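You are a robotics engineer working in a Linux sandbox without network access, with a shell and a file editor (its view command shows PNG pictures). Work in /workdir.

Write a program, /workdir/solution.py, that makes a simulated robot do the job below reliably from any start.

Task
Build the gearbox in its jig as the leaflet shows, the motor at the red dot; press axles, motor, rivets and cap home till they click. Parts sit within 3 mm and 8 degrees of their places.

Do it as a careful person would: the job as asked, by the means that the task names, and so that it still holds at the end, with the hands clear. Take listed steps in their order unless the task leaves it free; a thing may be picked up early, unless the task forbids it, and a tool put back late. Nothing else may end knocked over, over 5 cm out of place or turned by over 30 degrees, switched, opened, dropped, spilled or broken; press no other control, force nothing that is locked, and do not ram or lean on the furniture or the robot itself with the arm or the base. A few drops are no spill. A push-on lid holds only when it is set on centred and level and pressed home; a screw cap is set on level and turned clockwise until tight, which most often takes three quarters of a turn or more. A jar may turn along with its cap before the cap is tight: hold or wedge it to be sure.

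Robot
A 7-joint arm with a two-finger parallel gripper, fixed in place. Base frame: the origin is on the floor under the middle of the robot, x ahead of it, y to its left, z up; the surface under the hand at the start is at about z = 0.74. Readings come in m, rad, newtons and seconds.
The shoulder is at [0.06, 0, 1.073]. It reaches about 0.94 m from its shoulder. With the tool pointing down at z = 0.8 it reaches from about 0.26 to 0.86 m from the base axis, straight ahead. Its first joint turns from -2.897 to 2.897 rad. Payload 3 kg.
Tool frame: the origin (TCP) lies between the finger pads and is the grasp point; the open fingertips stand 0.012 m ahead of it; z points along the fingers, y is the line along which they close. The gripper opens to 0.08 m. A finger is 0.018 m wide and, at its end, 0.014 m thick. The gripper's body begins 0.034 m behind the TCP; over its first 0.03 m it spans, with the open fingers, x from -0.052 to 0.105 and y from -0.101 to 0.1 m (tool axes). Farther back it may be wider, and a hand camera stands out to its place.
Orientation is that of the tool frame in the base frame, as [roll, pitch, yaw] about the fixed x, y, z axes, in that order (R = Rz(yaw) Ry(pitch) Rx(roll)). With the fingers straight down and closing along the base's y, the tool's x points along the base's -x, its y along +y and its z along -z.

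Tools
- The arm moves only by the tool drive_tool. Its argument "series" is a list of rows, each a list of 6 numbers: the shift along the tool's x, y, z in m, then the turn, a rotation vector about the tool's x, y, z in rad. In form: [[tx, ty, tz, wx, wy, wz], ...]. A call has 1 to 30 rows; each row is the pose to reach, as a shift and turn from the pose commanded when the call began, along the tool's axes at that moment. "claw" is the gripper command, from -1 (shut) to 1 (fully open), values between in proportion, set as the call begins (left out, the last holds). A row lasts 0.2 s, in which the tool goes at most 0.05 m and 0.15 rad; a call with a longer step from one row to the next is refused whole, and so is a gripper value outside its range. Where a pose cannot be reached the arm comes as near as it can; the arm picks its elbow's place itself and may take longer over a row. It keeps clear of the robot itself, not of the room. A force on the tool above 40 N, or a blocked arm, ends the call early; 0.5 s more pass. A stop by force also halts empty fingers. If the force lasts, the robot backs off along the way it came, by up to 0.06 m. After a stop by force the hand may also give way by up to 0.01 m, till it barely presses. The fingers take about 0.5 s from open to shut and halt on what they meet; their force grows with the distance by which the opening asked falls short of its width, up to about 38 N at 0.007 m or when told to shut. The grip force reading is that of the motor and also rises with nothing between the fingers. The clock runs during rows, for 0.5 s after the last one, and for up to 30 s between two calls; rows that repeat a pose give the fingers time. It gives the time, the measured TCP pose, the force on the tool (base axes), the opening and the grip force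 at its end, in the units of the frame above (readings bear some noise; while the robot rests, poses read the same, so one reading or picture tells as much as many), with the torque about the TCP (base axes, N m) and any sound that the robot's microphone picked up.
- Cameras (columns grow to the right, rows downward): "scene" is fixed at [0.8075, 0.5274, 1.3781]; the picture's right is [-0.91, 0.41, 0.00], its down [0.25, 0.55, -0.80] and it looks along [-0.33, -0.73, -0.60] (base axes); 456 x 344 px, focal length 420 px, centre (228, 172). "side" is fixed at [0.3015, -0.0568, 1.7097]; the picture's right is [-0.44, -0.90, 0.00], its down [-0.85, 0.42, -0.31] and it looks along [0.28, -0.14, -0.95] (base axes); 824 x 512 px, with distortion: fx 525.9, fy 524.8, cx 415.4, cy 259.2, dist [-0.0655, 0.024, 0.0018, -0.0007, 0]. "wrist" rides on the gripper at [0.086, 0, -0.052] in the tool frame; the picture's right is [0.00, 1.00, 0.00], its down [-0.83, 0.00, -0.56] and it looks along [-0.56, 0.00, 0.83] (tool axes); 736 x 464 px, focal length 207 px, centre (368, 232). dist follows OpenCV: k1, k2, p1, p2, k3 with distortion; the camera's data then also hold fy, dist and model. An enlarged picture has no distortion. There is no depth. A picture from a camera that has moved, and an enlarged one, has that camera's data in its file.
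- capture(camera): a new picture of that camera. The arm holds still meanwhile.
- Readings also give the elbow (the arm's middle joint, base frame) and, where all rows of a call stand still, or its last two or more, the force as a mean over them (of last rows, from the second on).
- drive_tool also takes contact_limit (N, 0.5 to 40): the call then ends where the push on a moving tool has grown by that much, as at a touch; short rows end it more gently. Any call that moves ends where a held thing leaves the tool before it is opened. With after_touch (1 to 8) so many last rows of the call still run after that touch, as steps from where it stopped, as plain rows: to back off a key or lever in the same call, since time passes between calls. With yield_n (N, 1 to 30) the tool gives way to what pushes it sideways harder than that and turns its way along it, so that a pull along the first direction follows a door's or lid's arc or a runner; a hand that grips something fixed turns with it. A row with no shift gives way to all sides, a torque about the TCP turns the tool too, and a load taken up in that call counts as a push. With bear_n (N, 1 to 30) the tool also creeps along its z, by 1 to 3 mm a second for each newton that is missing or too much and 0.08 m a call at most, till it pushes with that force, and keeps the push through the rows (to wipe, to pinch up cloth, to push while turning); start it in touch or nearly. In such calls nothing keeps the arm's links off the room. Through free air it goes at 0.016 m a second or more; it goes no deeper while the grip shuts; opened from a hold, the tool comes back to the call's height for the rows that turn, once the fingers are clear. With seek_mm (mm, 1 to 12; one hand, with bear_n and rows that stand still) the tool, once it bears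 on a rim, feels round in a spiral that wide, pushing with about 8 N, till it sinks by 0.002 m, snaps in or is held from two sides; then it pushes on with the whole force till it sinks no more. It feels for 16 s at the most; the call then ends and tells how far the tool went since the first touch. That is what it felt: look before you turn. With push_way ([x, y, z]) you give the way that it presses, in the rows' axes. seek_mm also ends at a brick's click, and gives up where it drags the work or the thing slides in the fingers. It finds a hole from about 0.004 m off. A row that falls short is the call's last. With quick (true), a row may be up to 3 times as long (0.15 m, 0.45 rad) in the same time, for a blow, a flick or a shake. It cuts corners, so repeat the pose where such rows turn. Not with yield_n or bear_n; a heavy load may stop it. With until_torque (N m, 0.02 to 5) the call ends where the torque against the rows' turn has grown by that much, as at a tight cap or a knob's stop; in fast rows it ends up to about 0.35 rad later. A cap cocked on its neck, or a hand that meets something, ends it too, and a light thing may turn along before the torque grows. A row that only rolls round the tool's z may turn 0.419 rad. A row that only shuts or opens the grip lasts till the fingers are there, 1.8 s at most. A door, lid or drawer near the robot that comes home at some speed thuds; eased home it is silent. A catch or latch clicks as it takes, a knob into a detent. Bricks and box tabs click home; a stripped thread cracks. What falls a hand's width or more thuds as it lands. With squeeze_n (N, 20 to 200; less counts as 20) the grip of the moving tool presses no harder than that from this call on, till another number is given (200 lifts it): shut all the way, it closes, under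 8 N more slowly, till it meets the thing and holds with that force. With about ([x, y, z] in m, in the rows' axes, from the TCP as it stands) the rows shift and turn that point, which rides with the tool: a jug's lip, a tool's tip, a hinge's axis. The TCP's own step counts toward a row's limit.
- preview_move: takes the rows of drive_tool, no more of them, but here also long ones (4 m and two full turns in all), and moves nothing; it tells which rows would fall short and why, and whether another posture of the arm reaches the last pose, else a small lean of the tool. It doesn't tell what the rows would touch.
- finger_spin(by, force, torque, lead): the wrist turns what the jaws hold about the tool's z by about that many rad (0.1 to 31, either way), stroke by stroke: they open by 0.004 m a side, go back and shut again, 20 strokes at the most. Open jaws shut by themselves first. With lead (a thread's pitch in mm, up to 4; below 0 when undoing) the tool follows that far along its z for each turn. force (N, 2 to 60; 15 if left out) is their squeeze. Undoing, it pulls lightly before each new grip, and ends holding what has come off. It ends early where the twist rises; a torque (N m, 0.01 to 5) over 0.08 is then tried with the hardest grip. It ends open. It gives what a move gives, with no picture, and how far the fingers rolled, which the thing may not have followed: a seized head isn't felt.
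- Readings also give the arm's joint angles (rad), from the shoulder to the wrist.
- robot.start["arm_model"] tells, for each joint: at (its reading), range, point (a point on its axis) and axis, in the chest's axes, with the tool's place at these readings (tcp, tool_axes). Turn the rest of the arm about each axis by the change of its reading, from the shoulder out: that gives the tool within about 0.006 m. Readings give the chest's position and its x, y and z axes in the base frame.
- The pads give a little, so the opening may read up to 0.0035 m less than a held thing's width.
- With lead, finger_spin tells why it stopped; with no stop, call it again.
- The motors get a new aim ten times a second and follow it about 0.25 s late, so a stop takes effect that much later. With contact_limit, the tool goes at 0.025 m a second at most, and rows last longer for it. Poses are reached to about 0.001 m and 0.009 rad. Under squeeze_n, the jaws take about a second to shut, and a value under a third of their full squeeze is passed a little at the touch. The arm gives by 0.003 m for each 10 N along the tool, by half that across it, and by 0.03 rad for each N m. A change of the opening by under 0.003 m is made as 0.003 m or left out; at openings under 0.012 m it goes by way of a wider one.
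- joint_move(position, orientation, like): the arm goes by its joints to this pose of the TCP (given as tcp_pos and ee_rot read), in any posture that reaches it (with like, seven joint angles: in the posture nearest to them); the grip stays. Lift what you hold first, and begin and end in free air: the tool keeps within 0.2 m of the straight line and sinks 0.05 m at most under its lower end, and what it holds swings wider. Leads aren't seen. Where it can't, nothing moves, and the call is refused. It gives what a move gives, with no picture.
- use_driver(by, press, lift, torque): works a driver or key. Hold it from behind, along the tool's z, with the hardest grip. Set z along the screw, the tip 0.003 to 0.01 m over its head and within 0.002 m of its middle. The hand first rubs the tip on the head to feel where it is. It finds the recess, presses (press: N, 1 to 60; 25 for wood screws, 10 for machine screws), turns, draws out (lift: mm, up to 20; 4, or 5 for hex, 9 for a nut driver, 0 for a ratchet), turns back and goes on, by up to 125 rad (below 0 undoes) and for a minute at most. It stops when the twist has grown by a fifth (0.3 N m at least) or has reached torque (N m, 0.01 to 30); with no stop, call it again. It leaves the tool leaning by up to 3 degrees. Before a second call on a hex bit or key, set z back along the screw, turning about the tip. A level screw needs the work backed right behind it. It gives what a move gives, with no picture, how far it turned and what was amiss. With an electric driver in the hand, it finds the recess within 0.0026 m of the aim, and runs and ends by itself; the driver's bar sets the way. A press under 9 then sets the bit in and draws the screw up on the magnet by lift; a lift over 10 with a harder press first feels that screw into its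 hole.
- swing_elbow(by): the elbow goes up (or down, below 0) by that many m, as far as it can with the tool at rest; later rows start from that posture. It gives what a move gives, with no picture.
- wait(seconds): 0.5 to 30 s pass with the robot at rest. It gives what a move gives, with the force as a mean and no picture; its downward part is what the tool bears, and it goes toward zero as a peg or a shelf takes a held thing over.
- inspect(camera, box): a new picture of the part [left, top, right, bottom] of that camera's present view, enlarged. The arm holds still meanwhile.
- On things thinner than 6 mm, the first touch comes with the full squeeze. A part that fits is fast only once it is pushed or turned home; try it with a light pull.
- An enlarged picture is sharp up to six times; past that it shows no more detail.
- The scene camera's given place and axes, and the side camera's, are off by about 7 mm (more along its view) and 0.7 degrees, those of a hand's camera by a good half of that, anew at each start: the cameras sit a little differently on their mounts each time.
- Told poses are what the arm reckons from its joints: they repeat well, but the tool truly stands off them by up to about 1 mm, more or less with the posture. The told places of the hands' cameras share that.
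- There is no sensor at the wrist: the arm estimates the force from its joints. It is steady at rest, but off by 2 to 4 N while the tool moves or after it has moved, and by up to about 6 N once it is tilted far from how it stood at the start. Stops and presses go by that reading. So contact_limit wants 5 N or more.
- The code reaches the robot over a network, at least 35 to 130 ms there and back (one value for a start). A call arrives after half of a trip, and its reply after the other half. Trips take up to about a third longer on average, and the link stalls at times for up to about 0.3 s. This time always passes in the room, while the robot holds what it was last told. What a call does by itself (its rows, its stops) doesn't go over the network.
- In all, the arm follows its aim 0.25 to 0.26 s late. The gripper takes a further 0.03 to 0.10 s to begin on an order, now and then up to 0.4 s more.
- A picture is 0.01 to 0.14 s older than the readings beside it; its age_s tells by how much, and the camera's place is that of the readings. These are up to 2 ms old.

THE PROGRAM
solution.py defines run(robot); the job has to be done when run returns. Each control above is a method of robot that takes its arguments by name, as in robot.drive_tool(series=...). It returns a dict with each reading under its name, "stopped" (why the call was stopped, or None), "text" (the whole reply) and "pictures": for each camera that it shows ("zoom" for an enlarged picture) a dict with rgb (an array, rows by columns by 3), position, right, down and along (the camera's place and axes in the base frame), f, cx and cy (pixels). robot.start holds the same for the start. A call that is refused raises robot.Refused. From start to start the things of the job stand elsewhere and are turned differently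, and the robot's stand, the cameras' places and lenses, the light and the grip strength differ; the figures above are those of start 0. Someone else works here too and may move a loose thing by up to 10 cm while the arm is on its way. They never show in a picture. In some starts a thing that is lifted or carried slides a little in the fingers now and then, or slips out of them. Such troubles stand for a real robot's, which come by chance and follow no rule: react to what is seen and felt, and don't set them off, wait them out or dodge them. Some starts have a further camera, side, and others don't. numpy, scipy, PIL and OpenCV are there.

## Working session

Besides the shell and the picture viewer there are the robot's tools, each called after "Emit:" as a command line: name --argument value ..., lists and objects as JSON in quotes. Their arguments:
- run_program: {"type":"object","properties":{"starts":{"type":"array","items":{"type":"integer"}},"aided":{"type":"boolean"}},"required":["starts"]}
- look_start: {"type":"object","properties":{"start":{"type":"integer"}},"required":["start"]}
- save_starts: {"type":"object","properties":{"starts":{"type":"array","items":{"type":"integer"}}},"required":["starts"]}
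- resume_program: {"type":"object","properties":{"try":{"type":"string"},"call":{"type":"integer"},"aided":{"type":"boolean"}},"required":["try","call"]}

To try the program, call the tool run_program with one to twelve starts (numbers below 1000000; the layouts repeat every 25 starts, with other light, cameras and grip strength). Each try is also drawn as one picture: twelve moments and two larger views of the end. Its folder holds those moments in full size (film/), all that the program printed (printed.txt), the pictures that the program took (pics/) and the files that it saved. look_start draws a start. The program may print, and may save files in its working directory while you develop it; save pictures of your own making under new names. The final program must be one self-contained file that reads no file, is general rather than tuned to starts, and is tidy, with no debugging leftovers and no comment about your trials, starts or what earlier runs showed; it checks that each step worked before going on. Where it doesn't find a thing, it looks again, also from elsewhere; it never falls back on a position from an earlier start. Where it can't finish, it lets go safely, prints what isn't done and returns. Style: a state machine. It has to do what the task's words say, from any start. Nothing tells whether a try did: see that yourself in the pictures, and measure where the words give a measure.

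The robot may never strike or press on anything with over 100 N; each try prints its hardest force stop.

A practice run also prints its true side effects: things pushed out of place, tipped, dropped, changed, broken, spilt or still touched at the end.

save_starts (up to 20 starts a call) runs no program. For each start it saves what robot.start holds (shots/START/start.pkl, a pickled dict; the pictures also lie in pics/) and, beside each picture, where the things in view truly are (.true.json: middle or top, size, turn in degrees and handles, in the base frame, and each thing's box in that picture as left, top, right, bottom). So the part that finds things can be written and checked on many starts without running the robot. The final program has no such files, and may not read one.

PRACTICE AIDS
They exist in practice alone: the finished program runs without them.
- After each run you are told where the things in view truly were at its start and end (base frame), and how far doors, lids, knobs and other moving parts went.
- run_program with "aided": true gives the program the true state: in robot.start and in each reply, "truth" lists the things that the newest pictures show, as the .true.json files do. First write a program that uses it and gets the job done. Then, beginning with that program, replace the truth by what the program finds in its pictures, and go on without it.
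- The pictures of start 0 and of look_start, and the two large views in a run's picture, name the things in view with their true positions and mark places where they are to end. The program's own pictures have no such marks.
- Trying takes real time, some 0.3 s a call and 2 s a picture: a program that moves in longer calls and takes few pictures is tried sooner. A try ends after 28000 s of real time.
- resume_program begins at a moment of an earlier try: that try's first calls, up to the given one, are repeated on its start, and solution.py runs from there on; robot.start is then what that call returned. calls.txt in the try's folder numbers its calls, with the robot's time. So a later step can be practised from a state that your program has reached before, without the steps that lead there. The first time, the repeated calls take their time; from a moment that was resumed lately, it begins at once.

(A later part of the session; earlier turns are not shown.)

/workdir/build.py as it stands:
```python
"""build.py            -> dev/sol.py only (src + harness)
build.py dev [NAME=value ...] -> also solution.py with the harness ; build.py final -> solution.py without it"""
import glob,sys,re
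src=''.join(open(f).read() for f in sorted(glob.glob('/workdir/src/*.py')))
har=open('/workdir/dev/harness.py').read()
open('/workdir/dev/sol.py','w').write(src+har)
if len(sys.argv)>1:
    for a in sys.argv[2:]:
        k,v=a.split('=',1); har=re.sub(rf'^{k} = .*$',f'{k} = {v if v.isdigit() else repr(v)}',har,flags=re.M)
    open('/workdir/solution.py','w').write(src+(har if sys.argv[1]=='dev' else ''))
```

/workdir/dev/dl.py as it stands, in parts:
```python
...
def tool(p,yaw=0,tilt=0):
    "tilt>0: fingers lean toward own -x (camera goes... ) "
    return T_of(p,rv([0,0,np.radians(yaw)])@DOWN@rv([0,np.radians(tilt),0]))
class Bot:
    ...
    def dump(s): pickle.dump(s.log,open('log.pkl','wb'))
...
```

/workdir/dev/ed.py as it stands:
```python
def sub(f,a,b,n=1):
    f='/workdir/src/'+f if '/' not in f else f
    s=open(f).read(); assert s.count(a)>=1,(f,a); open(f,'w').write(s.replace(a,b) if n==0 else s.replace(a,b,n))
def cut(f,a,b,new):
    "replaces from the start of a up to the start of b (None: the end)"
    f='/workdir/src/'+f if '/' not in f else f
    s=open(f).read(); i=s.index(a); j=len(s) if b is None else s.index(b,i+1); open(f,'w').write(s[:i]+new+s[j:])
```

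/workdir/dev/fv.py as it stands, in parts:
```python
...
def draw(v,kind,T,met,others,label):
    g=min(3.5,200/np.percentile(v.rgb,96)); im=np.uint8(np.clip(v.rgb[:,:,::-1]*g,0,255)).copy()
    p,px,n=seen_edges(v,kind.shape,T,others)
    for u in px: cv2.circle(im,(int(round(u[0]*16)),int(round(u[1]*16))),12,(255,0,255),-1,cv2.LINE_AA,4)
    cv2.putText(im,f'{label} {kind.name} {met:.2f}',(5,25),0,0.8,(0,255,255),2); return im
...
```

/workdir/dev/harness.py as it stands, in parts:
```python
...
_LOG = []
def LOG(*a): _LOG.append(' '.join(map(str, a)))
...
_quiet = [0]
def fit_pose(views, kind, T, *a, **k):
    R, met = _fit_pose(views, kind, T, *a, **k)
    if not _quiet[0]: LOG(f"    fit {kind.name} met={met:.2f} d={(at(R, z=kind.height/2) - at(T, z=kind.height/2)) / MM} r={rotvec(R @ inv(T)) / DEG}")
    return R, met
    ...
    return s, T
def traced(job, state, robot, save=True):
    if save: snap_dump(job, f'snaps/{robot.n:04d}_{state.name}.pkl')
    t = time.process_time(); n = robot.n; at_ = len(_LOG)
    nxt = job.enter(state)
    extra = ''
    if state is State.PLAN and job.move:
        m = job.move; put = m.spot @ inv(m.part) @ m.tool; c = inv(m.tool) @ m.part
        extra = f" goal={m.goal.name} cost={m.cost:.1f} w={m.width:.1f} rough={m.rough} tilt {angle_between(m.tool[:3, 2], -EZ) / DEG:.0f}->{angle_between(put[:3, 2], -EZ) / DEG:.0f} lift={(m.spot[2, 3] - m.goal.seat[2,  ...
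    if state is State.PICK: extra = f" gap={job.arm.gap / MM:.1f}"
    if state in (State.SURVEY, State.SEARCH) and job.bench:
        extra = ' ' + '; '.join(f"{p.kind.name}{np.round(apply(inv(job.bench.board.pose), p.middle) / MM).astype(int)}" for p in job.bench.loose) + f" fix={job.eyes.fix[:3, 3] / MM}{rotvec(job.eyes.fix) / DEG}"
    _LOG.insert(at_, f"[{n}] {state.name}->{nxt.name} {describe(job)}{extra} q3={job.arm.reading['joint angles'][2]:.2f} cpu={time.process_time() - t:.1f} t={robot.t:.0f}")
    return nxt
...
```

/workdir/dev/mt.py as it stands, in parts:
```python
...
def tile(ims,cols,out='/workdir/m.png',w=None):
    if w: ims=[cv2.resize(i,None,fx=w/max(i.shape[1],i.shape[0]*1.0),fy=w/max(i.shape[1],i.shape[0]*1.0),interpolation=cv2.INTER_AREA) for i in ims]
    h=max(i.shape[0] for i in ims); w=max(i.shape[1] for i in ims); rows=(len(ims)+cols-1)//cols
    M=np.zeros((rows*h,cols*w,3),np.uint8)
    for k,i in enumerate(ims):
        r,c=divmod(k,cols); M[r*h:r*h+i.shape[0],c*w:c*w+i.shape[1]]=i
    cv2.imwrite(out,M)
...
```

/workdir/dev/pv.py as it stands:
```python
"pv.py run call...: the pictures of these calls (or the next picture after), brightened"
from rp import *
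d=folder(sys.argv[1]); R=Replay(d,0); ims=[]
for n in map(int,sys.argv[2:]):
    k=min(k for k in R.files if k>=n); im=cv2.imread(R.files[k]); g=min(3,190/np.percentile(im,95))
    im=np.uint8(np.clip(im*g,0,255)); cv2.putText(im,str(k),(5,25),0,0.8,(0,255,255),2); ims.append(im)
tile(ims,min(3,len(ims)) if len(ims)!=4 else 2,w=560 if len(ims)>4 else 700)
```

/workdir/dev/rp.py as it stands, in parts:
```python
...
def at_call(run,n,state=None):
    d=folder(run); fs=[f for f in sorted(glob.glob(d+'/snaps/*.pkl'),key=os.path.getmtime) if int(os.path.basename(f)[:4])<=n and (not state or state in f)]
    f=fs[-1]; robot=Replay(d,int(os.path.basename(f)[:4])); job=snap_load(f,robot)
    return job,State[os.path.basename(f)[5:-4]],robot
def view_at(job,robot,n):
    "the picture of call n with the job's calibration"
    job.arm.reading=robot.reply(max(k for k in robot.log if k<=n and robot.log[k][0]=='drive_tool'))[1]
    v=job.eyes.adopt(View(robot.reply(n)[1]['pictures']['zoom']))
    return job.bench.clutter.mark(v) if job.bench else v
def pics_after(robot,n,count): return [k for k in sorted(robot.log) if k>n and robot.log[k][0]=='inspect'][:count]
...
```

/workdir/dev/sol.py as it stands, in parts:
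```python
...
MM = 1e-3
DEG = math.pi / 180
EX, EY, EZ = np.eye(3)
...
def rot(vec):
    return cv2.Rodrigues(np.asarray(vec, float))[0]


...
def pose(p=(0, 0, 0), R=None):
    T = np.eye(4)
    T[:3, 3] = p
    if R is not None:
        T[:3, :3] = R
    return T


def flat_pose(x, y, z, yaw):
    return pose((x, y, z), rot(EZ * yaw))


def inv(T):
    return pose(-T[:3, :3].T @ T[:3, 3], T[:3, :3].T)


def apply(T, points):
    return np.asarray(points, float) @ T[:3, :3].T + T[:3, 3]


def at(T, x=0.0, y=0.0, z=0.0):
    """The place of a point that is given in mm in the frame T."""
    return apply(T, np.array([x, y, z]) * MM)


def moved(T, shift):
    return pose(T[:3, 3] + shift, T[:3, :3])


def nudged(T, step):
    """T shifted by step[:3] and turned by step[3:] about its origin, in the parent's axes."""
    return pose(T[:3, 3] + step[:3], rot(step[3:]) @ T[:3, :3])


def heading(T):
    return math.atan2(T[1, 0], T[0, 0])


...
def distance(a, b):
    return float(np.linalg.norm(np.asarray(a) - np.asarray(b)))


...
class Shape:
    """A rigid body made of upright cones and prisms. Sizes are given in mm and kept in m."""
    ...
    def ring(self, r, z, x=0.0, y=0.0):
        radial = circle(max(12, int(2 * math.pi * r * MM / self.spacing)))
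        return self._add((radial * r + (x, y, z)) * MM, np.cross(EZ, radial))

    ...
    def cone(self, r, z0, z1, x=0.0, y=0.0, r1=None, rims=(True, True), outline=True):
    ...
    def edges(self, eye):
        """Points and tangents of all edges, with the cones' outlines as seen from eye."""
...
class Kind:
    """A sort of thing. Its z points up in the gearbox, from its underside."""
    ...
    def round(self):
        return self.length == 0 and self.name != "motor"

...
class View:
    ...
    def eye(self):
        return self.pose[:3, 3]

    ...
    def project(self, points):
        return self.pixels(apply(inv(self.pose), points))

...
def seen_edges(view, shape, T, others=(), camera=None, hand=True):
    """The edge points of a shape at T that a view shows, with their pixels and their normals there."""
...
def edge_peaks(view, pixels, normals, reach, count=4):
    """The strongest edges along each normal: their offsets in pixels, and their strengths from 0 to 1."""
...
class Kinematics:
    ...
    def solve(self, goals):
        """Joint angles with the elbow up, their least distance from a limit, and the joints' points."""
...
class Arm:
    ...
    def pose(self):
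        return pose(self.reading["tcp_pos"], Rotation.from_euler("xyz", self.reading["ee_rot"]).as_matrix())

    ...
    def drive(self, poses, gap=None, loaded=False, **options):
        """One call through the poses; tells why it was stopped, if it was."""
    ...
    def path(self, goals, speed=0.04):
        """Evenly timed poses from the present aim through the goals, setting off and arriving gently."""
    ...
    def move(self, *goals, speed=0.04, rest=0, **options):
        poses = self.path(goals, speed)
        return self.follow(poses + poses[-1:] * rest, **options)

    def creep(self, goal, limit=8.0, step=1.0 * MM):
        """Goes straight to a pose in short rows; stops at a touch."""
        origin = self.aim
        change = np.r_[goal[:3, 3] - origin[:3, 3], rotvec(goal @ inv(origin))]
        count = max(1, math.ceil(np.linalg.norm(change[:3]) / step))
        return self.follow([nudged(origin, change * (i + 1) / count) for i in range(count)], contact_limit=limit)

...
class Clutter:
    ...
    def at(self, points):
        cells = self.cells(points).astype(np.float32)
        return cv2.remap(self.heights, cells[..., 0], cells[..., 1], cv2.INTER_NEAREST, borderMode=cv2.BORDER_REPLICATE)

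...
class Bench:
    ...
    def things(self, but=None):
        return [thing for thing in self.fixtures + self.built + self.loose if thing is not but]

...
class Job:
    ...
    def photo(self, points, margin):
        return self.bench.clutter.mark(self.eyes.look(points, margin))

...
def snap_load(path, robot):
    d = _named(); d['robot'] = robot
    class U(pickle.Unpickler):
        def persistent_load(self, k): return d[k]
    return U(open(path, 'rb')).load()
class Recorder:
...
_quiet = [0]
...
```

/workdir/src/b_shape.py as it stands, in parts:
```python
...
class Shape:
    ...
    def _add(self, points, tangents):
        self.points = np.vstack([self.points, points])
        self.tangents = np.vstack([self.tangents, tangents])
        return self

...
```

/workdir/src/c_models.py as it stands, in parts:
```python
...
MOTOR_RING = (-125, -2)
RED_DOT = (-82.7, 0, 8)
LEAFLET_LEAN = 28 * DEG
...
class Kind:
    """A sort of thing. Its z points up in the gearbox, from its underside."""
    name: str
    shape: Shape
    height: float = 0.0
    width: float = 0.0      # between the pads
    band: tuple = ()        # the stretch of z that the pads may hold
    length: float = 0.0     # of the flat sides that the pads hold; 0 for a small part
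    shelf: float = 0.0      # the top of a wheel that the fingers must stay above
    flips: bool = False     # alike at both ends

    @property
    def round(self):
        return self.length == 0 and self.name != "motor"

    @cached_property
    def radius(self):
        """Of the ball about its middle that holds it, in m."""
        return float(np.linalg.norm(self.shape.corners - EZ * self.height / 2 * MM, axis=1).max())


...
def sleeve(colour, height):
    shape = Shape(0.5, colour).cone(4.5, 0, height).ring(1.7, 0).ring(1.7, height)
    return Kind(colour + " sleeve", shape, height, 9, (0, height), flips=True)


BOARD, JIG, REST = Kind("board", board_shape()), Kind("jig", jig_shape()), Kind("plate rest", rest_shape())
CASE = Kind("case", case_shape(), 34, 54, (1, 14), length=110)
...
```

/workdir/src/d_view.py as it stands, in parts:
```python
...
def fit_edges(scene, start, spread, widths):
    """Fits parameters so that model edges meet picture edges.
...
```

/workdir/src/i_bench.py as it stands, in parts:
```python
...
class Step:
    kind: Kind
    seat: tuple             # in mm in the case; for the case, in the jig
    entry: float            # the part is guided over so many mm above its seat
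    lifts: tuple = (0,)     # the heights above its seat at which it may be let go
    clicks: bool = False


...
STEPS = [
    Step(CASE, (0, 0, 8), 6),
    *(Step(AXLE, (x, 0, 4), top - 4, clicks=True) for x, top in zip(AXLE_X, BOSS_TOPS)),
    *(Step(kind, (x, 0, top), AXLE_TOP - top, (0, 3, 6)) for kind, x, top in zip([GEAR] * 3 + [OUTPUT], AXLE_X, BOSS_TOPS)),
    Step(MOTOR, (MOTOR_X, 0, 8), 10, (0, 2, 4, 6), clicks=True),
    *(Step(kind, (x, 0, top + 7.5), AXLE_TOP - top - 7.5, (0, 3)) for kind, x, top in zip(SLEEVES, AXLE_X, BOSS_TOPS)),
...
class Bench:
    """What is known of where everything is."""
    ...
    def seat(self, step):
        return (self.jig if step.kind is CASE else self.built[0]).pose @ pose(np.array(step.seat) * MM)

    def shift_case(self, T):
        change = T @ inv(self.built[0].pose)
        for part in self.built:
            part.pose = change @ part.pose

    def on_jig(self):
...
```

View /workdir/m.png

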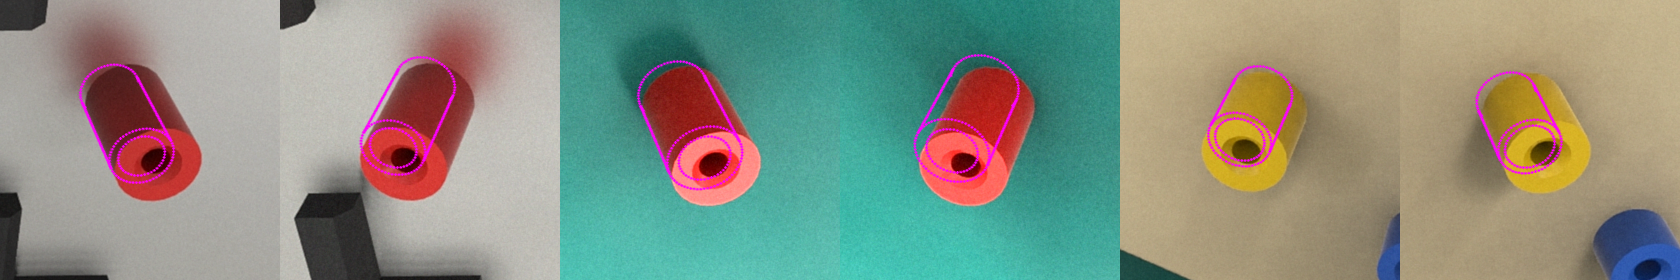

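```bash
cd /workdir/dev && cat > dims.py <<'E'
from fv import *
from scipy.optimize import minimize
def loc(run,n):
    job,st,robot=at_call(run,n,'LOCATE'); p=job.part; vs=[view_at(job,robot,k) for k in pics_after(robot,robot.n,2)]
    sol._quiet[0]+=1; sc,T=ib(p.kind,p.middle,vs,job.bench.things(p),job.bench.floor,p.pose); sol._quiet[0]-=1
    return job,vs,T
def measure(mk,dims,free,vs,T,spread=(2,2,2,.01,.01,.01),others=(),widths=(0.6,0.4,0.3,0.2,0.15,0.1,0.1)):
    "fit with shapes whose point count is frozen by a fixed sampling"
    d=dict(dims); sp=np.r_[np.array(spread[:3])*MM,np.array(spread[3:])*DEG,np.full(len(free),1.0)]; x=np.zeros(len(sp))
    D=lambda x:{**dims,**{f:dims[f]+x[6+i] for i,f in enumerate(free)}}
    for w in widths:
        S=mk(D(x)); To=nudged(T,x[:6]); G=[]
        for v in vs:
            pts,px,nr=seen_edges(v,S,To,others); eye=apply(inv(To),v.eye); J=np.zeros((len(pts),len(x)))
            for i in range(6): J[:,i]=((v.project(apply(nudged(T,x[:6]+1e-6*np.eye(6)[i]),pts))-px)*nr).sum(1)/1e-6
            allp=S.edges(eye)[0]; idx=[int(np.argmin(((allp-p)**2).sum(1))) for p in pts]
            for i in range(len(free)):
                for h in (1e-4,-1e-4):
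                    a=mk(D(x+h*np.eye(len(x))[6+i])).edges(eye)[0]
                    if len(a)==len(allp): J[:,6+i]=((v.project(apply(To,a[idx]))-px)*nr).sum(1)/h; break
            sg=max(w*v.f*MM/distance(v.eye,To[:3,3]),1.); G.append((J,*edge_peaks(v,px,nr,2.5*sg),np.full(len(pts),sg)))
        J,pk,st,sg=(np.concatenate(g) for g in zip(*G)); step=np.zeros(len(x))
        for _ in range(5):
            lk=st*np.exp(-.5*((pk-(J@step)[:,None])/sg[:,None])**2); W=lk/(lk.sum(1,keepdims=True)+.25)
            step=np.linalg.solve(J.T@(J*(W.sum(1)/sg**2)[:,None])+np.diag(sp**-2.),J.T@((W*pk).sum(1)/sg**2)-x/sp**2)
        x=x+step
    print('met',round(lk.max(1).mean(),2),{f:round(float(D(x)[f]),2) for f in free},end=' ')
    return D(x),nudged(T,x[:6])
E
cat > t20.py <<'E'
from dims import *
ims=[]
for n,h in ((22,16),(314,16),(386,16),(430,12)):
    job,vs,T=loc('017_start0',n)
    if T[2,2]<0: T=T@pose(EZ*h*MM,rot(EX*math.pi))
    mk=lambda d: Shape(0.4).cone(d['r'],d['z0'],d['h']).ring(d['c'],d['h'])
    D,To=measure(mk,dict(r=4.6,h=h,c=2.7,z0=0),['r','c','z0'],vs,T)
    print(n,'top above floor',round((To[2,3]-job.bench.floor)*1000+h,2))
    K=Kind('s',mk(D)); ims+=[draw(v,K,To,0,(),'')[100:380,230:510] for v in vs]
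tile(ims,4)
E
python t20.py
```

```text
met 0.75 {'r': 4.98, 'c': 2.71, 'z0': 0.06} 22 top above floor 24.46
met 0.72 {'r': 5.02, 'c': 2.71, 'z0': -0.08} 314 top above floor 15.56
met 0.81 {'r': 5.02, 'c': 2.72, 'z0': -0.03} 386 top above floor 15.98
met 0.77 {'r': 5.02, 'c': 1.26, 'z0': 0.09} 430 top above floor 18.59
```

View /workdir/m.png

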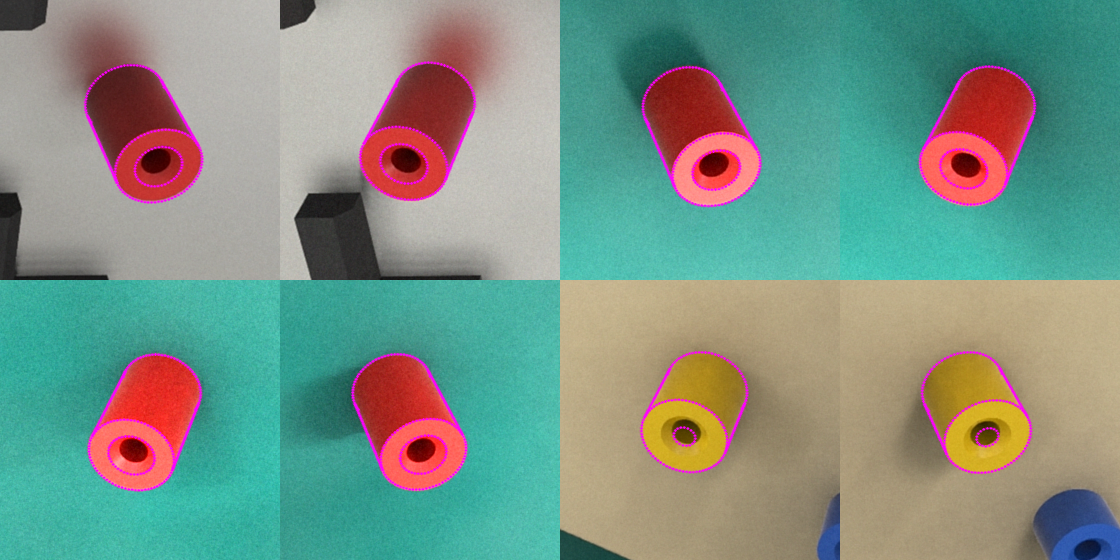

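```bash
cd /workdir/dev && python - <<'E'
from ed import *
sub('c_models.py','''Shape(0.5, colour).cone(4.5, 0, height).ring(1.7, 0).ring(1.7, height)
    return Kind(colour + " sleeve", shape, height, 9, (0, height), flips=True)''','''Shape(0.5, colour).cone(5, 0, height).ring(2.7, 0).ring(2.7, height)
    return Kind(colour + " sleeve", shape, height, 9.6, (0, height), flips=True)''')
sub('b_shape.py','''    @cached_property
    def corners(self):''','''    def include(self, other, shift, rims=True):
        """Adds another body, shifted by some mm."""
        x, y, z = shift = np.array(shift) * MM
        self.cones += [cone + (x, y, 0, 0, z, z) for cone in other.cones]
        self.outlines += [np.add(outline, (x, y, 0, 0, z, z, 0)) for outline in other.outlines]
        self.prisms += [(normals, offsets + normals @ shift) for normals, offsets in other.prisms]
        return self._add(other.points + shift, other.tangents) if rims else self

    @cached_property
    def corners(self):''')
cut('d_view.py','def fit_pose(',None,'''def fit_pose(views, kind, T, spread, widths, others=(), axes=np.eye(3)):
    """Fits a thing's pose; spread is the prior in mm and degrees, along and about the axes.

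    How large a thing looks tells its distance only to a hundredth, so a lone camera may move along its view.
    """
    centre = at(T, z=kind.height / 2)
    spread = np.r_[np.array(spread[:3]) * MM, np.array(spread[3:]) * DEG, 0.01 if len(views) == 1 else 1e-6]

    def placed(x):
        return pose(centre + axes @ x[:3], rot(axes @ x[3:6])) @ moved(T, -centre)

    def scene(x):
        return [(v, kind.shape, placed(x), others, moved(v.pose, x[6] * (centre - v.eye))) for v in views]

    x, met = fit_edges(scene, np.zeros(7), spread, widths)
    return placed(x), met
''')
sub('i_bench.py','''        return (self.jig if step.kind is CASE else self.built[0]).pose @ pose(np.array(step.seat) * MM)

    def shift_case(self, T):
        change = T @ inv(self.built[0].pose)
        for part in self.built:
            part.pose = change @ part.pose
''','''        return self.jig.pose @ pose(np.add(step.seat, (0, 0, JIG_TOP)) * MM)

    def register(self, views, part):
        """What must be added to told poses near the jig, in the posture of these views, to make them true."""
        gearbox = Shape()
        for step in STEPS[:len(self.built)]:
            gearbox.include(step.kind.shape, step.seat, rims=not step.kind.shelf)
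        centre = self.seat(STEPS[0])
        whole = Shape().include(gearbox, (0, 0, 0)).include(JIG.shape, (0, 0, -JIG_TOP))

        def error(x):
            return centre @ flat_pose(*x) @ inv(centre)

        x = np.zeros(4)
        for shape, spread, widths in ((whole, (1.5, 1.5, 0.5, 0.3), (2, 1.3, 0.8, 0.5)),
                                      (gearbox if self.built else whole, (0.4, 0.4, 0.1, 0.3), (0.5, 0.35, 0.25))):
            x, met = fit_edges(lambda x: [(v, shape, centre, [part.solid], error(x) @ v.pose) for v in views],
                               x, np.array(spread) * (MM, MM, MM, DEG), widths)
        return error(x), met
''')
sub('i_bench.py','Step(CASE, (0, 0, 8), 6)','Step(CASE, (0, 0, 0), 6)')
sub('i_bench.py','''seat: tuple             # in mm in the case; for the case, in the jig''','''seat: tuple             # in mm from the middle of the case's underside''')
sub('c_models.py','RED_DOT = (-82.7, 0, 8)','JIG_TOP = 8\nRED_DOT = (-82.7, 0, JIG_TOP)')
sub('/workdir/dev/harness.py','''def traced(job''','''_register = Bench.register
def register(self, views, part):
    C, met = _register(self, views, part); c = self.jig.pose[:3, 3]
    LOG(f"    register met={met:.2f} d={(apply(C, c) - c) / MM} r={heading(C) / DEG:.2f}"); return C, met
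Bench.register = register
def traced(job''')
E
cd .. && python build.py && cd dev && cat > t21.py <<'E'
from dims import *
ims=[]; run='017_start0'
for n in (46,65,104,167,221,250,396,440):
    job,st,robot=at_call(run,n,'CARRY'); vs=[view_at(job,robot,k) for k in pics_after(robot,robot.n,2)]
    p=job.part; p.pose=vs[0].tool@job.held
    if n==46: jig=job.bench.jig.pose
    job.bench.jig.pose=jig; t=time.time()
    for sel in ([0],[1],[0,1]): C,met=job.bench.register([vs[i] for i in sel],p)
    print(n,p.kind.name,round((time.time()-t)/3,2),' |'.join(_LOG).replace('register','').replace('   ','')); _LOG.clear()
    if n>=250:
        S=Shape().include(JIG.shape,(0,0,-8))
        for s in STEPS[:len(job.bench.built)]: S.include(s.kind.shape,s.seat,not s.kind.shelf)
        for v in vs: v.pose=C@v.pose; ims.append(draw(v,Kind('all',S),job.bench.seat(STEPS[0]),met,[p.solid],str(n)))
for n in (270,285,306):
    job,st,robot=at_call(run,n,'CHECK'); v=view_at(job,robot,pics_after(robot,robot.n,1)[0]); job.bench.jig.pose=jig
    C,met=job.bench.register([v],job.part); v.pose=C@v.pose; seat=job.bench.seat(job.step)
    T,m=base([v],job.part.kind,seat,(.5,.5,2,1,1,2),(1,.6,.4,.25,.15)); print(job.part.kind.name,_LOG[-1],m,(inv(seat)@T)[:3,3]*1000)
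tile(ims,2,w=736)
E
python t21.py
```

```text
Traceback (most recent call last):
  File "/workdir/dev/t21.py", line 9, in <module>
    print(n,p.kind.name,round((time.time()-t)/3,2),' |'.join(_LOG).replace('register','').replace('   ','')); _LOG.clear()
                                                             ^^^^
NameError: name '_LOG' is not defined. Did you mean: 'LOG'?
```

View /workdir/m.png

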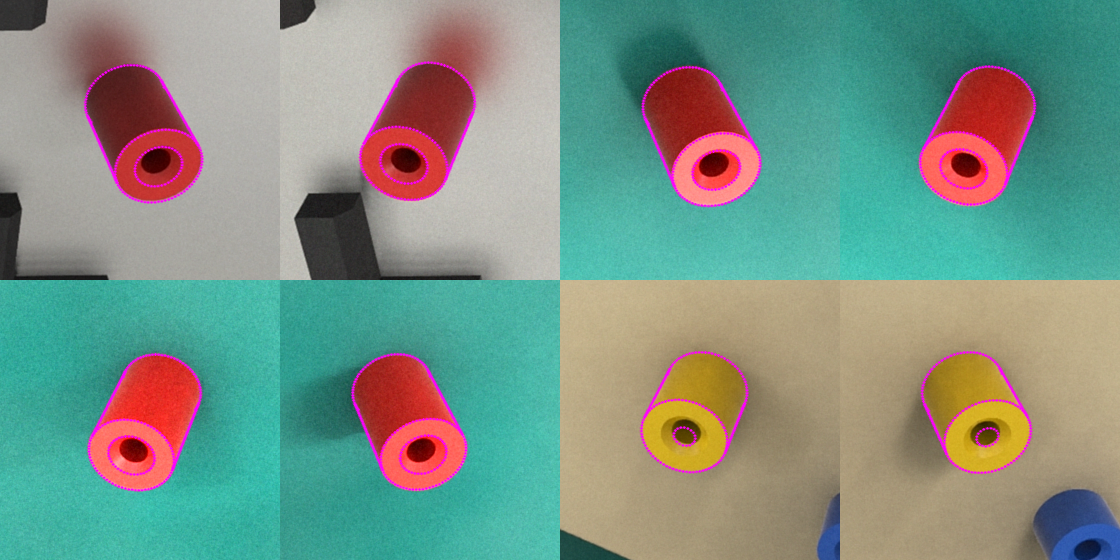

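```bash
cd /workdir/dev && sed -i 's/^ims=\[\]; run=/from sol import _LOG\nims=[]; run=/' t21.py && python t21.py
```

```text
46 case 0.06   met=0.83 d=[1.339 0.027 0.07 ] r=-0.08 |  met=0.86 d=[ 1.4-0.304  0.08 ] r=-0.01 |  met=0.84 d=[1.351 0.027 0.058] r=-0.07
65 axle 0.13   met=0.74 d=[ 0.355 -0.499 -0.111] r=0.01 |  met=0.80 d=[ 0.244 -0.606  0.026] r=-0.01 |  met=0.76 d=[ 0.365 -0.504 -0.113] r=-0.00
104 axle 0.14   met=0.71 d=[ 0.317 -1.216 -0.005] r=-0.01 |  met=0.79 d=[ 0.218 -1.351  0.216] r=-0.13 |  met=0.72 d=[ 0.31  -1.222  0.043] r=-0.03
167 white gear 0.17   met=0.79 d=[-0.182 -1.62  -0.056] r=0.07 |  met=0.84 d=[-0.206 -1.906  0.113] r=0.04 |  met=0.79 d=[-0.182 -1.623 -0.059] r=0.07
221 output gear 0.19   met=0.70 d=[-0.472 -0.369 -0.063] r=-0.03 |  met=0.83 d=[-0.196 -0.429 -0.226] r=-0.13 |  met=0.72 d=[-0.473 -0.403 -0.039] r=-0.02
250 motor 0.18   met=0.69 d=[ 1.018 -1.043  0.425] r=0.01 |  met=0.71 d=[ 1.162 -1.049  0.567] r=0.16 |  met=0.69 d=[ 1.029 -1.053  0.435] r=0.03
396 red sleeve 0.23   met=0.76 d=[ 0.357 -0.713 -0.293] r=0.02 |  met=0.78 d=[ 0.354 -0.983  0.002] r=0.01 |  met=0.77 d=[ 0.366 -0.711 -0.264] r=-0.00
440 yellow sleeve 0.25   met=0.61 d=[ 0.31  -1.325 -0.19 ] r=-0.03 |  met=0.65 d=[ 1.132 -0.69  -1.012] r=0.30 |  met=0.61 d=[ 0.354 -1.329 -0.238] r=-0.04
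motor     fit motor met=0.68 d=[0.029 0.418 1.397] r=[-0.055 -0.237  0.987] 0.6795014735723447 [-0.403  0.095  1.398]
motor     fit motor met=0.68 d=[-0.017  0.392  1.357] r=[-0.082 -0.235  0.637] 0.6757430354529258 [-0.37   0.049  1.357]
motor     fit motor met=0.67 d=[-0.01   0.441  1.409] r=[ 0.079 -0.13   0.972] 0.6732229245189711 [-0.463  0.026  1.409]
```

View /workdir/m.png

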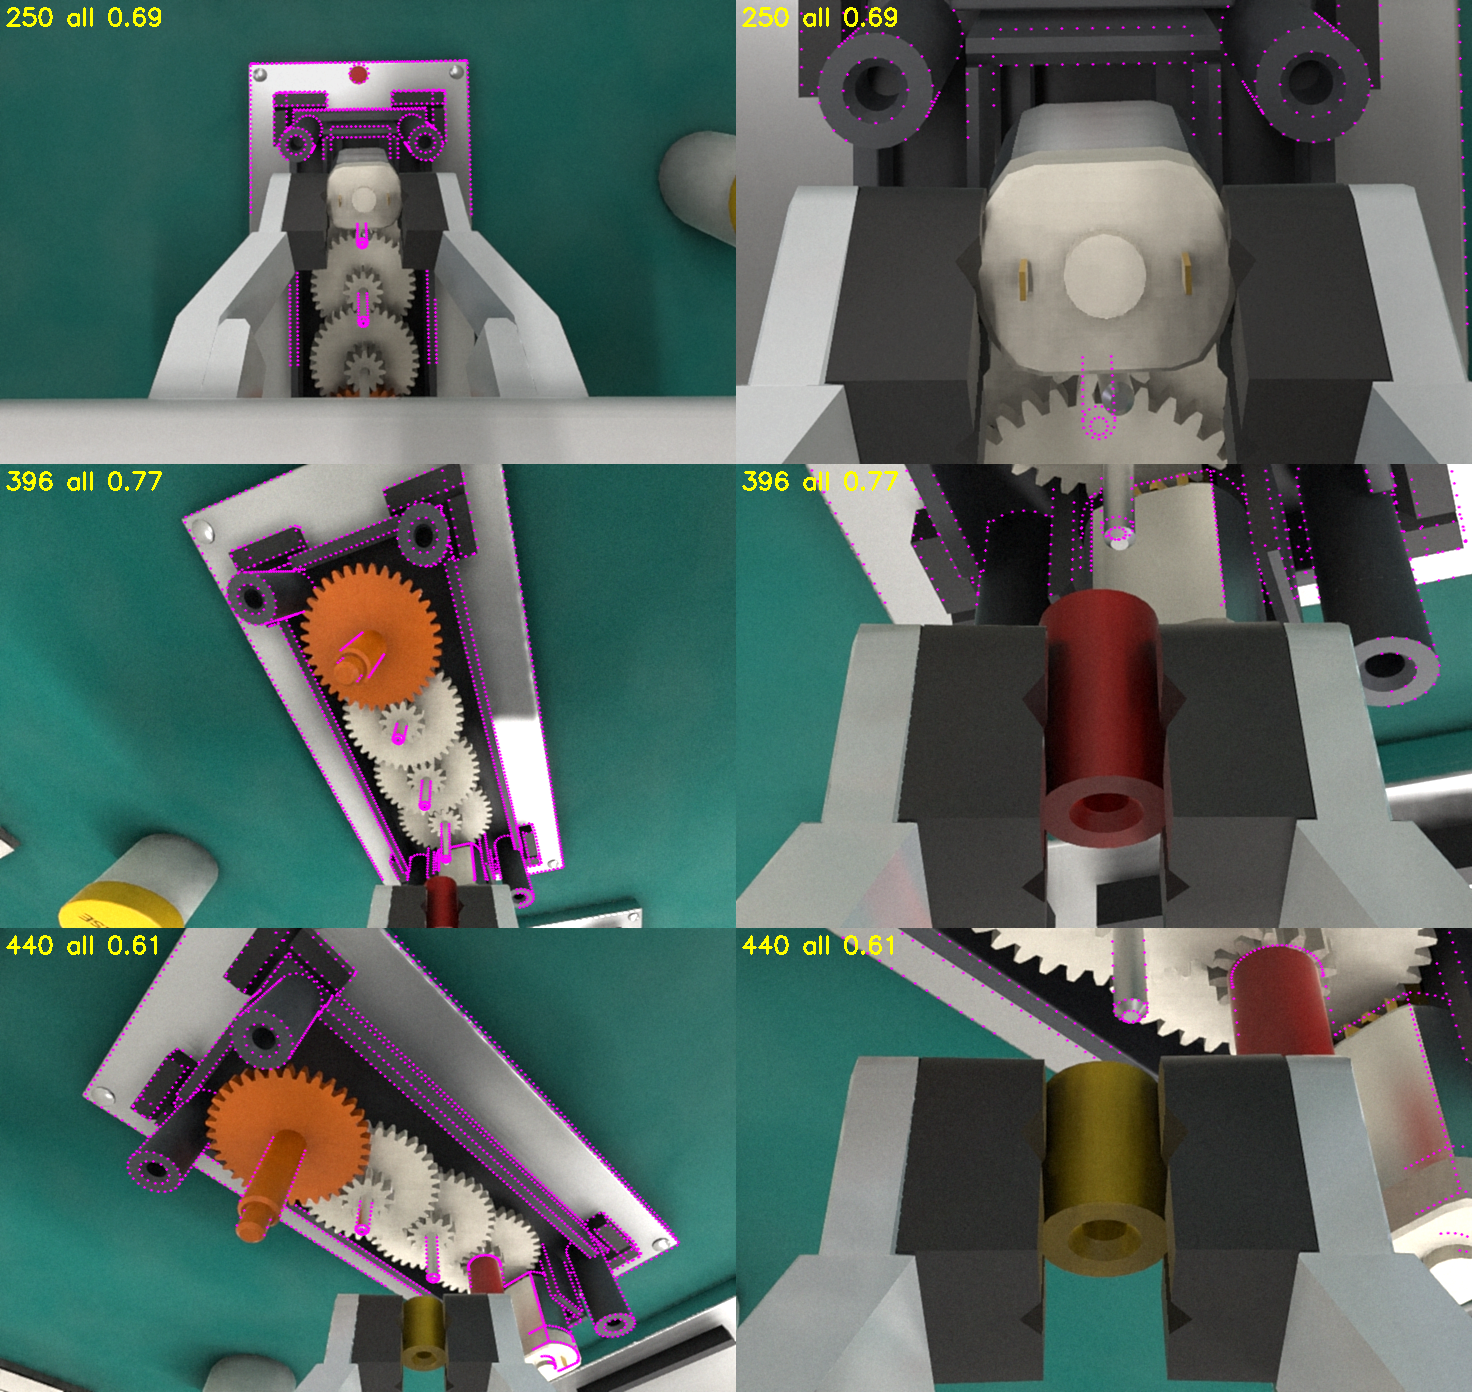

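```bash
cd /workdir && ls runs/017_start0/snaps | sed -n '/016[0-9]\|017[0-4]/p' | tr '\n' ' '; cat > dev/exp.py <<'E'
"exp.py snapshot file : solution.py = program + harness + the experiment(job, arm, robot) in file"
import sys,subprocess
subprocess.run(['python','/workdir/build.py'])
s=open('/workdir/dev/sol.py').read()+open(sys.argv[2]).read()+f'''
def run(robot):
    robot = Recorder(robot, int(os.path.basename({sys.argv[1]!r})[:4])); job = snap_load({sys.argv[1]!r}, robot)
    try: experiment(job, job.arm, robot)
    except Exception: print(traceback.format_exc()[-700:])
    open('trace.txt', 'w').write('\\n'.join(_LOG) + '\\n'); pickle.dump(robot.log, open('log.pkl', 'wb'))
def P(arm, *a): r = arm.reading; print(*a, np.array(r['tcp_pos']) * 1000, np.array(r['force']), np.array(r['ft_torque']), r.get('heard') or '', str(r['stopped'] or '')[:30])
'''
open('/workdir/solution.py','w').write(s)
E
cat > dev/x2.py <<'E'
def experiment(job, arm, robot):
    tool = job.move.spot @ inv(job.held); P(arm, 'start', tool[:3,3]*1000)
    while arm.aim[2,3] > tool[2,3] + 0.1*MM:
        arm.creep(pose(np.r_[tool[:2,3], max(tool[2,3], arm.aim[2,3]-2.5*MM)], tool[:3,:3]), 7, 1.2*MM); P(arm)
        if arm.reading.get('heard'): job.photo(arm.pose[:3,3] - EZ*0.015, 0.03)
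E
python dev/exp.py /workdir/runs/017_start0/snaps/0171_INSERT.pkl dev/x2.py; grep -n "INSERT->" runs/017_start0/trace.txt | cut -c1-50 | sed -n 7,9p
```

```text
0161_PICK.pkl 0161_PLAN.pkl 0167_CARRY.pkl 0171_INSERT.pkl 0172_RELEASE.pkl 0174_CHECK.pkl 119:[150] INSERT->PRESS axle b=[-238.39  -83.07   
137:[171] INSERT->RELEASE white gear b=[-310.92  -
153:[189] INSERT->RELEASE white gear b=[-286.99  -
```

Emit:
resume_program --try "017_start0" --call 171

```text
start 0: the program ran to its end; ended at 298 s after 12 calls; force stops 0; side effects: wj gear0 is still touched; picture: runs/018_start0/film.png
truly, at the start (base frame, m): grey gear case middle [0.498, -0.107, 0.757], turned 71.0 degrees; white gear middle [0.76, -0.104, 0.758], turned -89.0 degrees; white gear middle [0.761, -0.154, 0.758], turned -89.0 degrees; white gear middle [0.762, -0.204, 0.758], turned -89.0 degrees; orange output gear middle [0.688, -0.258, 0.762], turned -163.0 degrees; long red sleeve middle [0.619, -0.008, 0.756], turned -57.0 degrees; middle yellow sleeve middle [0.729, -0.353, 0.752], turned -143.0 degrees; short blue sleeve middle [0.755, -0.36, 0.75], turned -95.0 degrees; blue top plate middle [0.569, -0.345, 0.75], turned -91.0 degrees; black feed roller middle [0.693, -0.087, 0.752], turned -121.0 degrees; small motor middle [0.643, -0.067, 0.751], turned 91.0 degrees; black push rivet middle [0.493, -0.217, 0.745], turned -80.0 degrees; black push rivet middle [0.812, -0.291, 0.745], turned -42.0 degrees; black push rivet middle [0.586, -0.424, 0.745], turned -89.0 degrees; black push rivet middle [0.407, -0.381, 0.745], turned -155.0 degrees; green shaft cap middle [0.643, -0.383, 0.75], turned -6.0 degrees
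truly, at the end (base frame, m): grey gear case middle [0.62, 0.048, 0.765], turned -90.0 degrees; white gear middle [0.621, 0.079, 0.762], turned 15.0 degrees; white gear middle [0.76, -0.153, 0.758], turned -89.0 degrees; white gear middle [0.761, -0.203, 0.758], turned -89.0 degrees; orange output gear middle [0.688, -0.257, 0.762], turned -163.0 degrees; long red sleeve middle [0.456, 0.232, 0.748], turned 5.0 degrees; middle yellow sleeve middle [0.728, -0.352, 0.752], turned -143.0 degrees; short blue sleeve middle [0.754, -0.36, 0.75], turned -95.0 degrees; blue top plate middle [0.569, -0.345, 0.75], turned -91.0 degrees; black feed roller middle [0.692, -0.086, 0.752], turned -121.0 degrees; steel axle middle [0.621, 0.079, 0.769], turned -59.0 degrees; steel axle middle [0.62, 0.054, 0.769], turned -29.0 degrees; steel axle middle [0.62, 0.03, 0.769], turned -29.0 degrees; steel axle middle [0.62, 0.006, 0.769], turned -30.0 degrees; small motor middle [0.643, -0.066, 0.751], turned 91.0 degrees; black push rivet middle [0.493, -0.217, 0.745], turned -80.0 degrees
start [621.41  79.43 773.84] [621.6  79.4 803.4] [-0.4  0.6  0.9] [-0.03 -0.07  0.  ]  
[621.7  79.3 801.2] [-0.4  0.3  0.8] [ 0.06 -0.11  0.02]  
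[621.9  79.3 799.8] [-0.9 -0.4  3.9] [ 0.06 -0.14  0.05]  
[621.4  79.2 796. ] [-0.5  0.3  1.4] [ 0.03 -0.16  0.13]  
[621.7  79.4 793.5] [-1.2 -0.6  1.5] [ 0.13 -0.19  0.12]  
[621.7  79.2 790.9] [-1.2  0.1  0.9] [ 0.08 -0.14  0.07]  
[621.5  78.9 788.5] [-1.2  0.1  0.5] [ 0.09 -0.18  0.09]  
[621.4  79.1 786.4] [-0.9  0.7  0.5] [ 0.07 -0.13  0.08]  
[621.3  79.  783.5] [-1.   0.2  0.4] [-0.01 -0.13  0.07]  
[621.3  79.2 780.9] [-1.3  0.2  0.4] [-0.06 -0.17  0.12]  
[621.1  78.9 778.7] [-1.   0.7  0.5] [-0.08 -0.12  0.1 ]  
[621.2  79.  776.3] [-1.1 -0.1  0.6] [-0.09 -0.12  0.09]  
[621.5  78.9 774.4] [-2.3 -0.5  3.2] [-0.17 -0.06  0.11]
```

```bash
cd /workdir && cat > dev/x2.py <<'E'
def experiment(job, arm, robot):
    tool = job.move.spot @ inv(job.held)
    arm.creep(moved(tool, EZ*16*MM), 7, 1.2*MM); P(arm, 'mid'); base = arm.aim
    for way in (EX, EY):
        for d in (0.7, 1.4, 2.1, 2.8, 0):
            arm.drive([moved(base, -way*d*MM)]*2, loaded=True); P(arm, d)
    arm.creep(moved(tool, EZ*1*MM), 7, 1.2*MM); P(arm, 'low'); base = arm.aim
    for d in (0.7, 1.4, 2.1, -0.7, -1.4, -2.1, 0):
        arm.drive([moved(base, -EX*d*MM)]*2, loaded=True); P(arm, d)
E
python dev/exp.py /workdir/runs/017_start0/snaps/0171_INSERT.pkl dev/x2.py
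```

```text
(no output)
```

Emit:
resume_program --try "017_start0" --call 171

```text
start 0: the program ran to its end; ended at 307 s after 19 calls; force stops 0; side effects: wj gear0 is still touched; picture: runs/019_start0/film.png
truly, at the start (base frame, m): grey gear case middle [0.498, -0.107, 0.757], turned 71.0 degrees; white gear middle [0.76, -0.104, 0.758], turned -89.0 degrees; white gear middle [0.761, -0.154, 0.758], turned -89.0 degrees; white gear middle [0.762, -0.204, 0.758], turned -89.0 degrees; orange output gear middle [0.688, -0.258, 0.762], turned -163.0 degrees; long red sleeve middle [0.619, -0.008, 0.756], turned -57.0 degrees; middle yellow sleeve middle [0.729, -0.353, 0.752], turned -143.0 degrees; short blue sleeve middle [0.755, -0.36, 0.75], turned -95.0 degrees; blue top plate middle [0.569, -0.345, 0.75], turned -91.0 degrees; black feed roller middle [0.693, -0.087, 0.752], turned -121.0 degrees; small motor middle [0.643, -0.067, 0.751], turned 91.0 degrees; black push rivet middle [0.493, -0.217, 0.745], turned -80.0 degrees; black push rivet middle [0.812, -0.291, 0.745], turned -42.0 degrees; black push rivet middle [0.586, -0.424, 0.745], turned -89.0 degrees; black push rivet middle [0.407, -0.381, 0.745], turned -155.0 degrees; green shaft cap middle [0.643, -0.383, 0.75], turned -6.0 degrees
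truly, at the end (base frame, m): grey gear case middle [0.62, 0.048, 0.765], turned -90.0 degrees; white gear middle [0.621, 0.079, 0.762], turned 15.0 degrees; white gear middle [0.76, -0.153, 0.758], turned -89.0 degrees; white gear middle [0.761, -0.203, 0.758], turned -89.0 degrees; orange output gear middle [0.688, -0.257, 0.762], turned -163.0 degrees; long red sleeve middle [0.456, 0.232, 0.748], turned 5.0 degrees; middle yellow sleeve middle [0.728, -0.352, 0.752], turned -143.0 degrees; short blue sleeve middle [0.754, -0.36, 0.75], turned -95.0 degrees; blue top plate middle [0.569, -0.345, 0.75], turned -91.0 degrees; black feed roller middle [0.692, -0.086, 0.752], turned -121.0 degrees; steel axle middle [0.621, 0.079, 0.768], turned -60.0 degrees; steel axle middle [0.62, 0.054, 0.769], turned -29.0 degrees; steel axle middle [0.62, 0.03, 0.769], turned -29.0 degrees; steel axle middle [0.62, 0.006, 0.769], turned -30.0 degrees; small motor middle [0.643, -0.066, 0.751], turned 91.0 degrees; black push rivet middle [0.493, -0.217, 0.745], turned -80.0 degrees
mid [621.4  79.4 789.9] [-1.1  0.3  0.7] [ 0.11 -0.17  0.11]  
0.7 [620.9  79.4 789.8] [-1.   0.3  0.6] [ 0.11 -0.22  0.1 ]  
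1.4 [620.   79.6 789.8] [-1.  -0.5  0.5] [ 0.14 -0.25  0.1 ]  
2.1 [620.   79.6 789.8] [-0.9 -0.5  0.6] [ 0.14 -0.24  0.1 ]  
2.8 [618.8  80.  789.7] [-1.1  0.3  0.9] [ 0.17 -0.26  0.12] pop 
0 [621.6  79.8 789.8] [-1.1  0.1  1. ] [ 0.12 -0.21  0.08]  
0.7 [621.   78.9 789.9] [-0.6  0.   1.4] [ 0.14 -0.15  0.06]  
1.4 [621.3  78.5 789.9] [-0.4 -0.3  1.7] [ 0.19 -0.09  0.05]  
2.1 [620.9  77.4 790. ] [-0.4  0.3  1.3] [ 0.15 -0.09  0.08]  
2.8 [620.9  77.5 789.9] [-0.4  0.2  1.3] [ 0.15 -0.09  0.08]  
0 [622.   79.4 789.9] [-0.3  0.   1.4] [ 0.14 -0.12  0.09]  
low [621.4  79.1 775. ] [-0.4 -0.4  3.1] [0.08 0.07 0.18]  
0.7 [620.6  79.1 775. ] [ 0.4 -1.2  2.4] [0.06 0.06 0.18]  
1.4 [620.6  79.2 775.1] [ 0.3 -1.1  2.6] [0.06 0.06 0.17]  
2.1 [619.9  79.4 775.2] [ 1.2 -1.7  2.2] [0.06 0.01 0.14]  
-0.7 [621.4  79.2 774.9] [-2.3 -0.6  2.2] [ 0.01 -0.03  0.11]  
-1.4 [621.7  79.2 775. ] [-3.8 -1.3  3. ] [-0.02 -0.01  0.11]  
-2.1 [621.7  79.1 774.9] [-6.6 -0.6  3.6] [0.   0.02 0.11]  
0 [621.6  79.1 774.8] [-2.4 -1.9  2.1] [-0.04 -0.04  0.12]
```

```bash
cd /workdir
cd dev && python pv.py 017_start0 159 163 170 213
```

```text
(no output)
```

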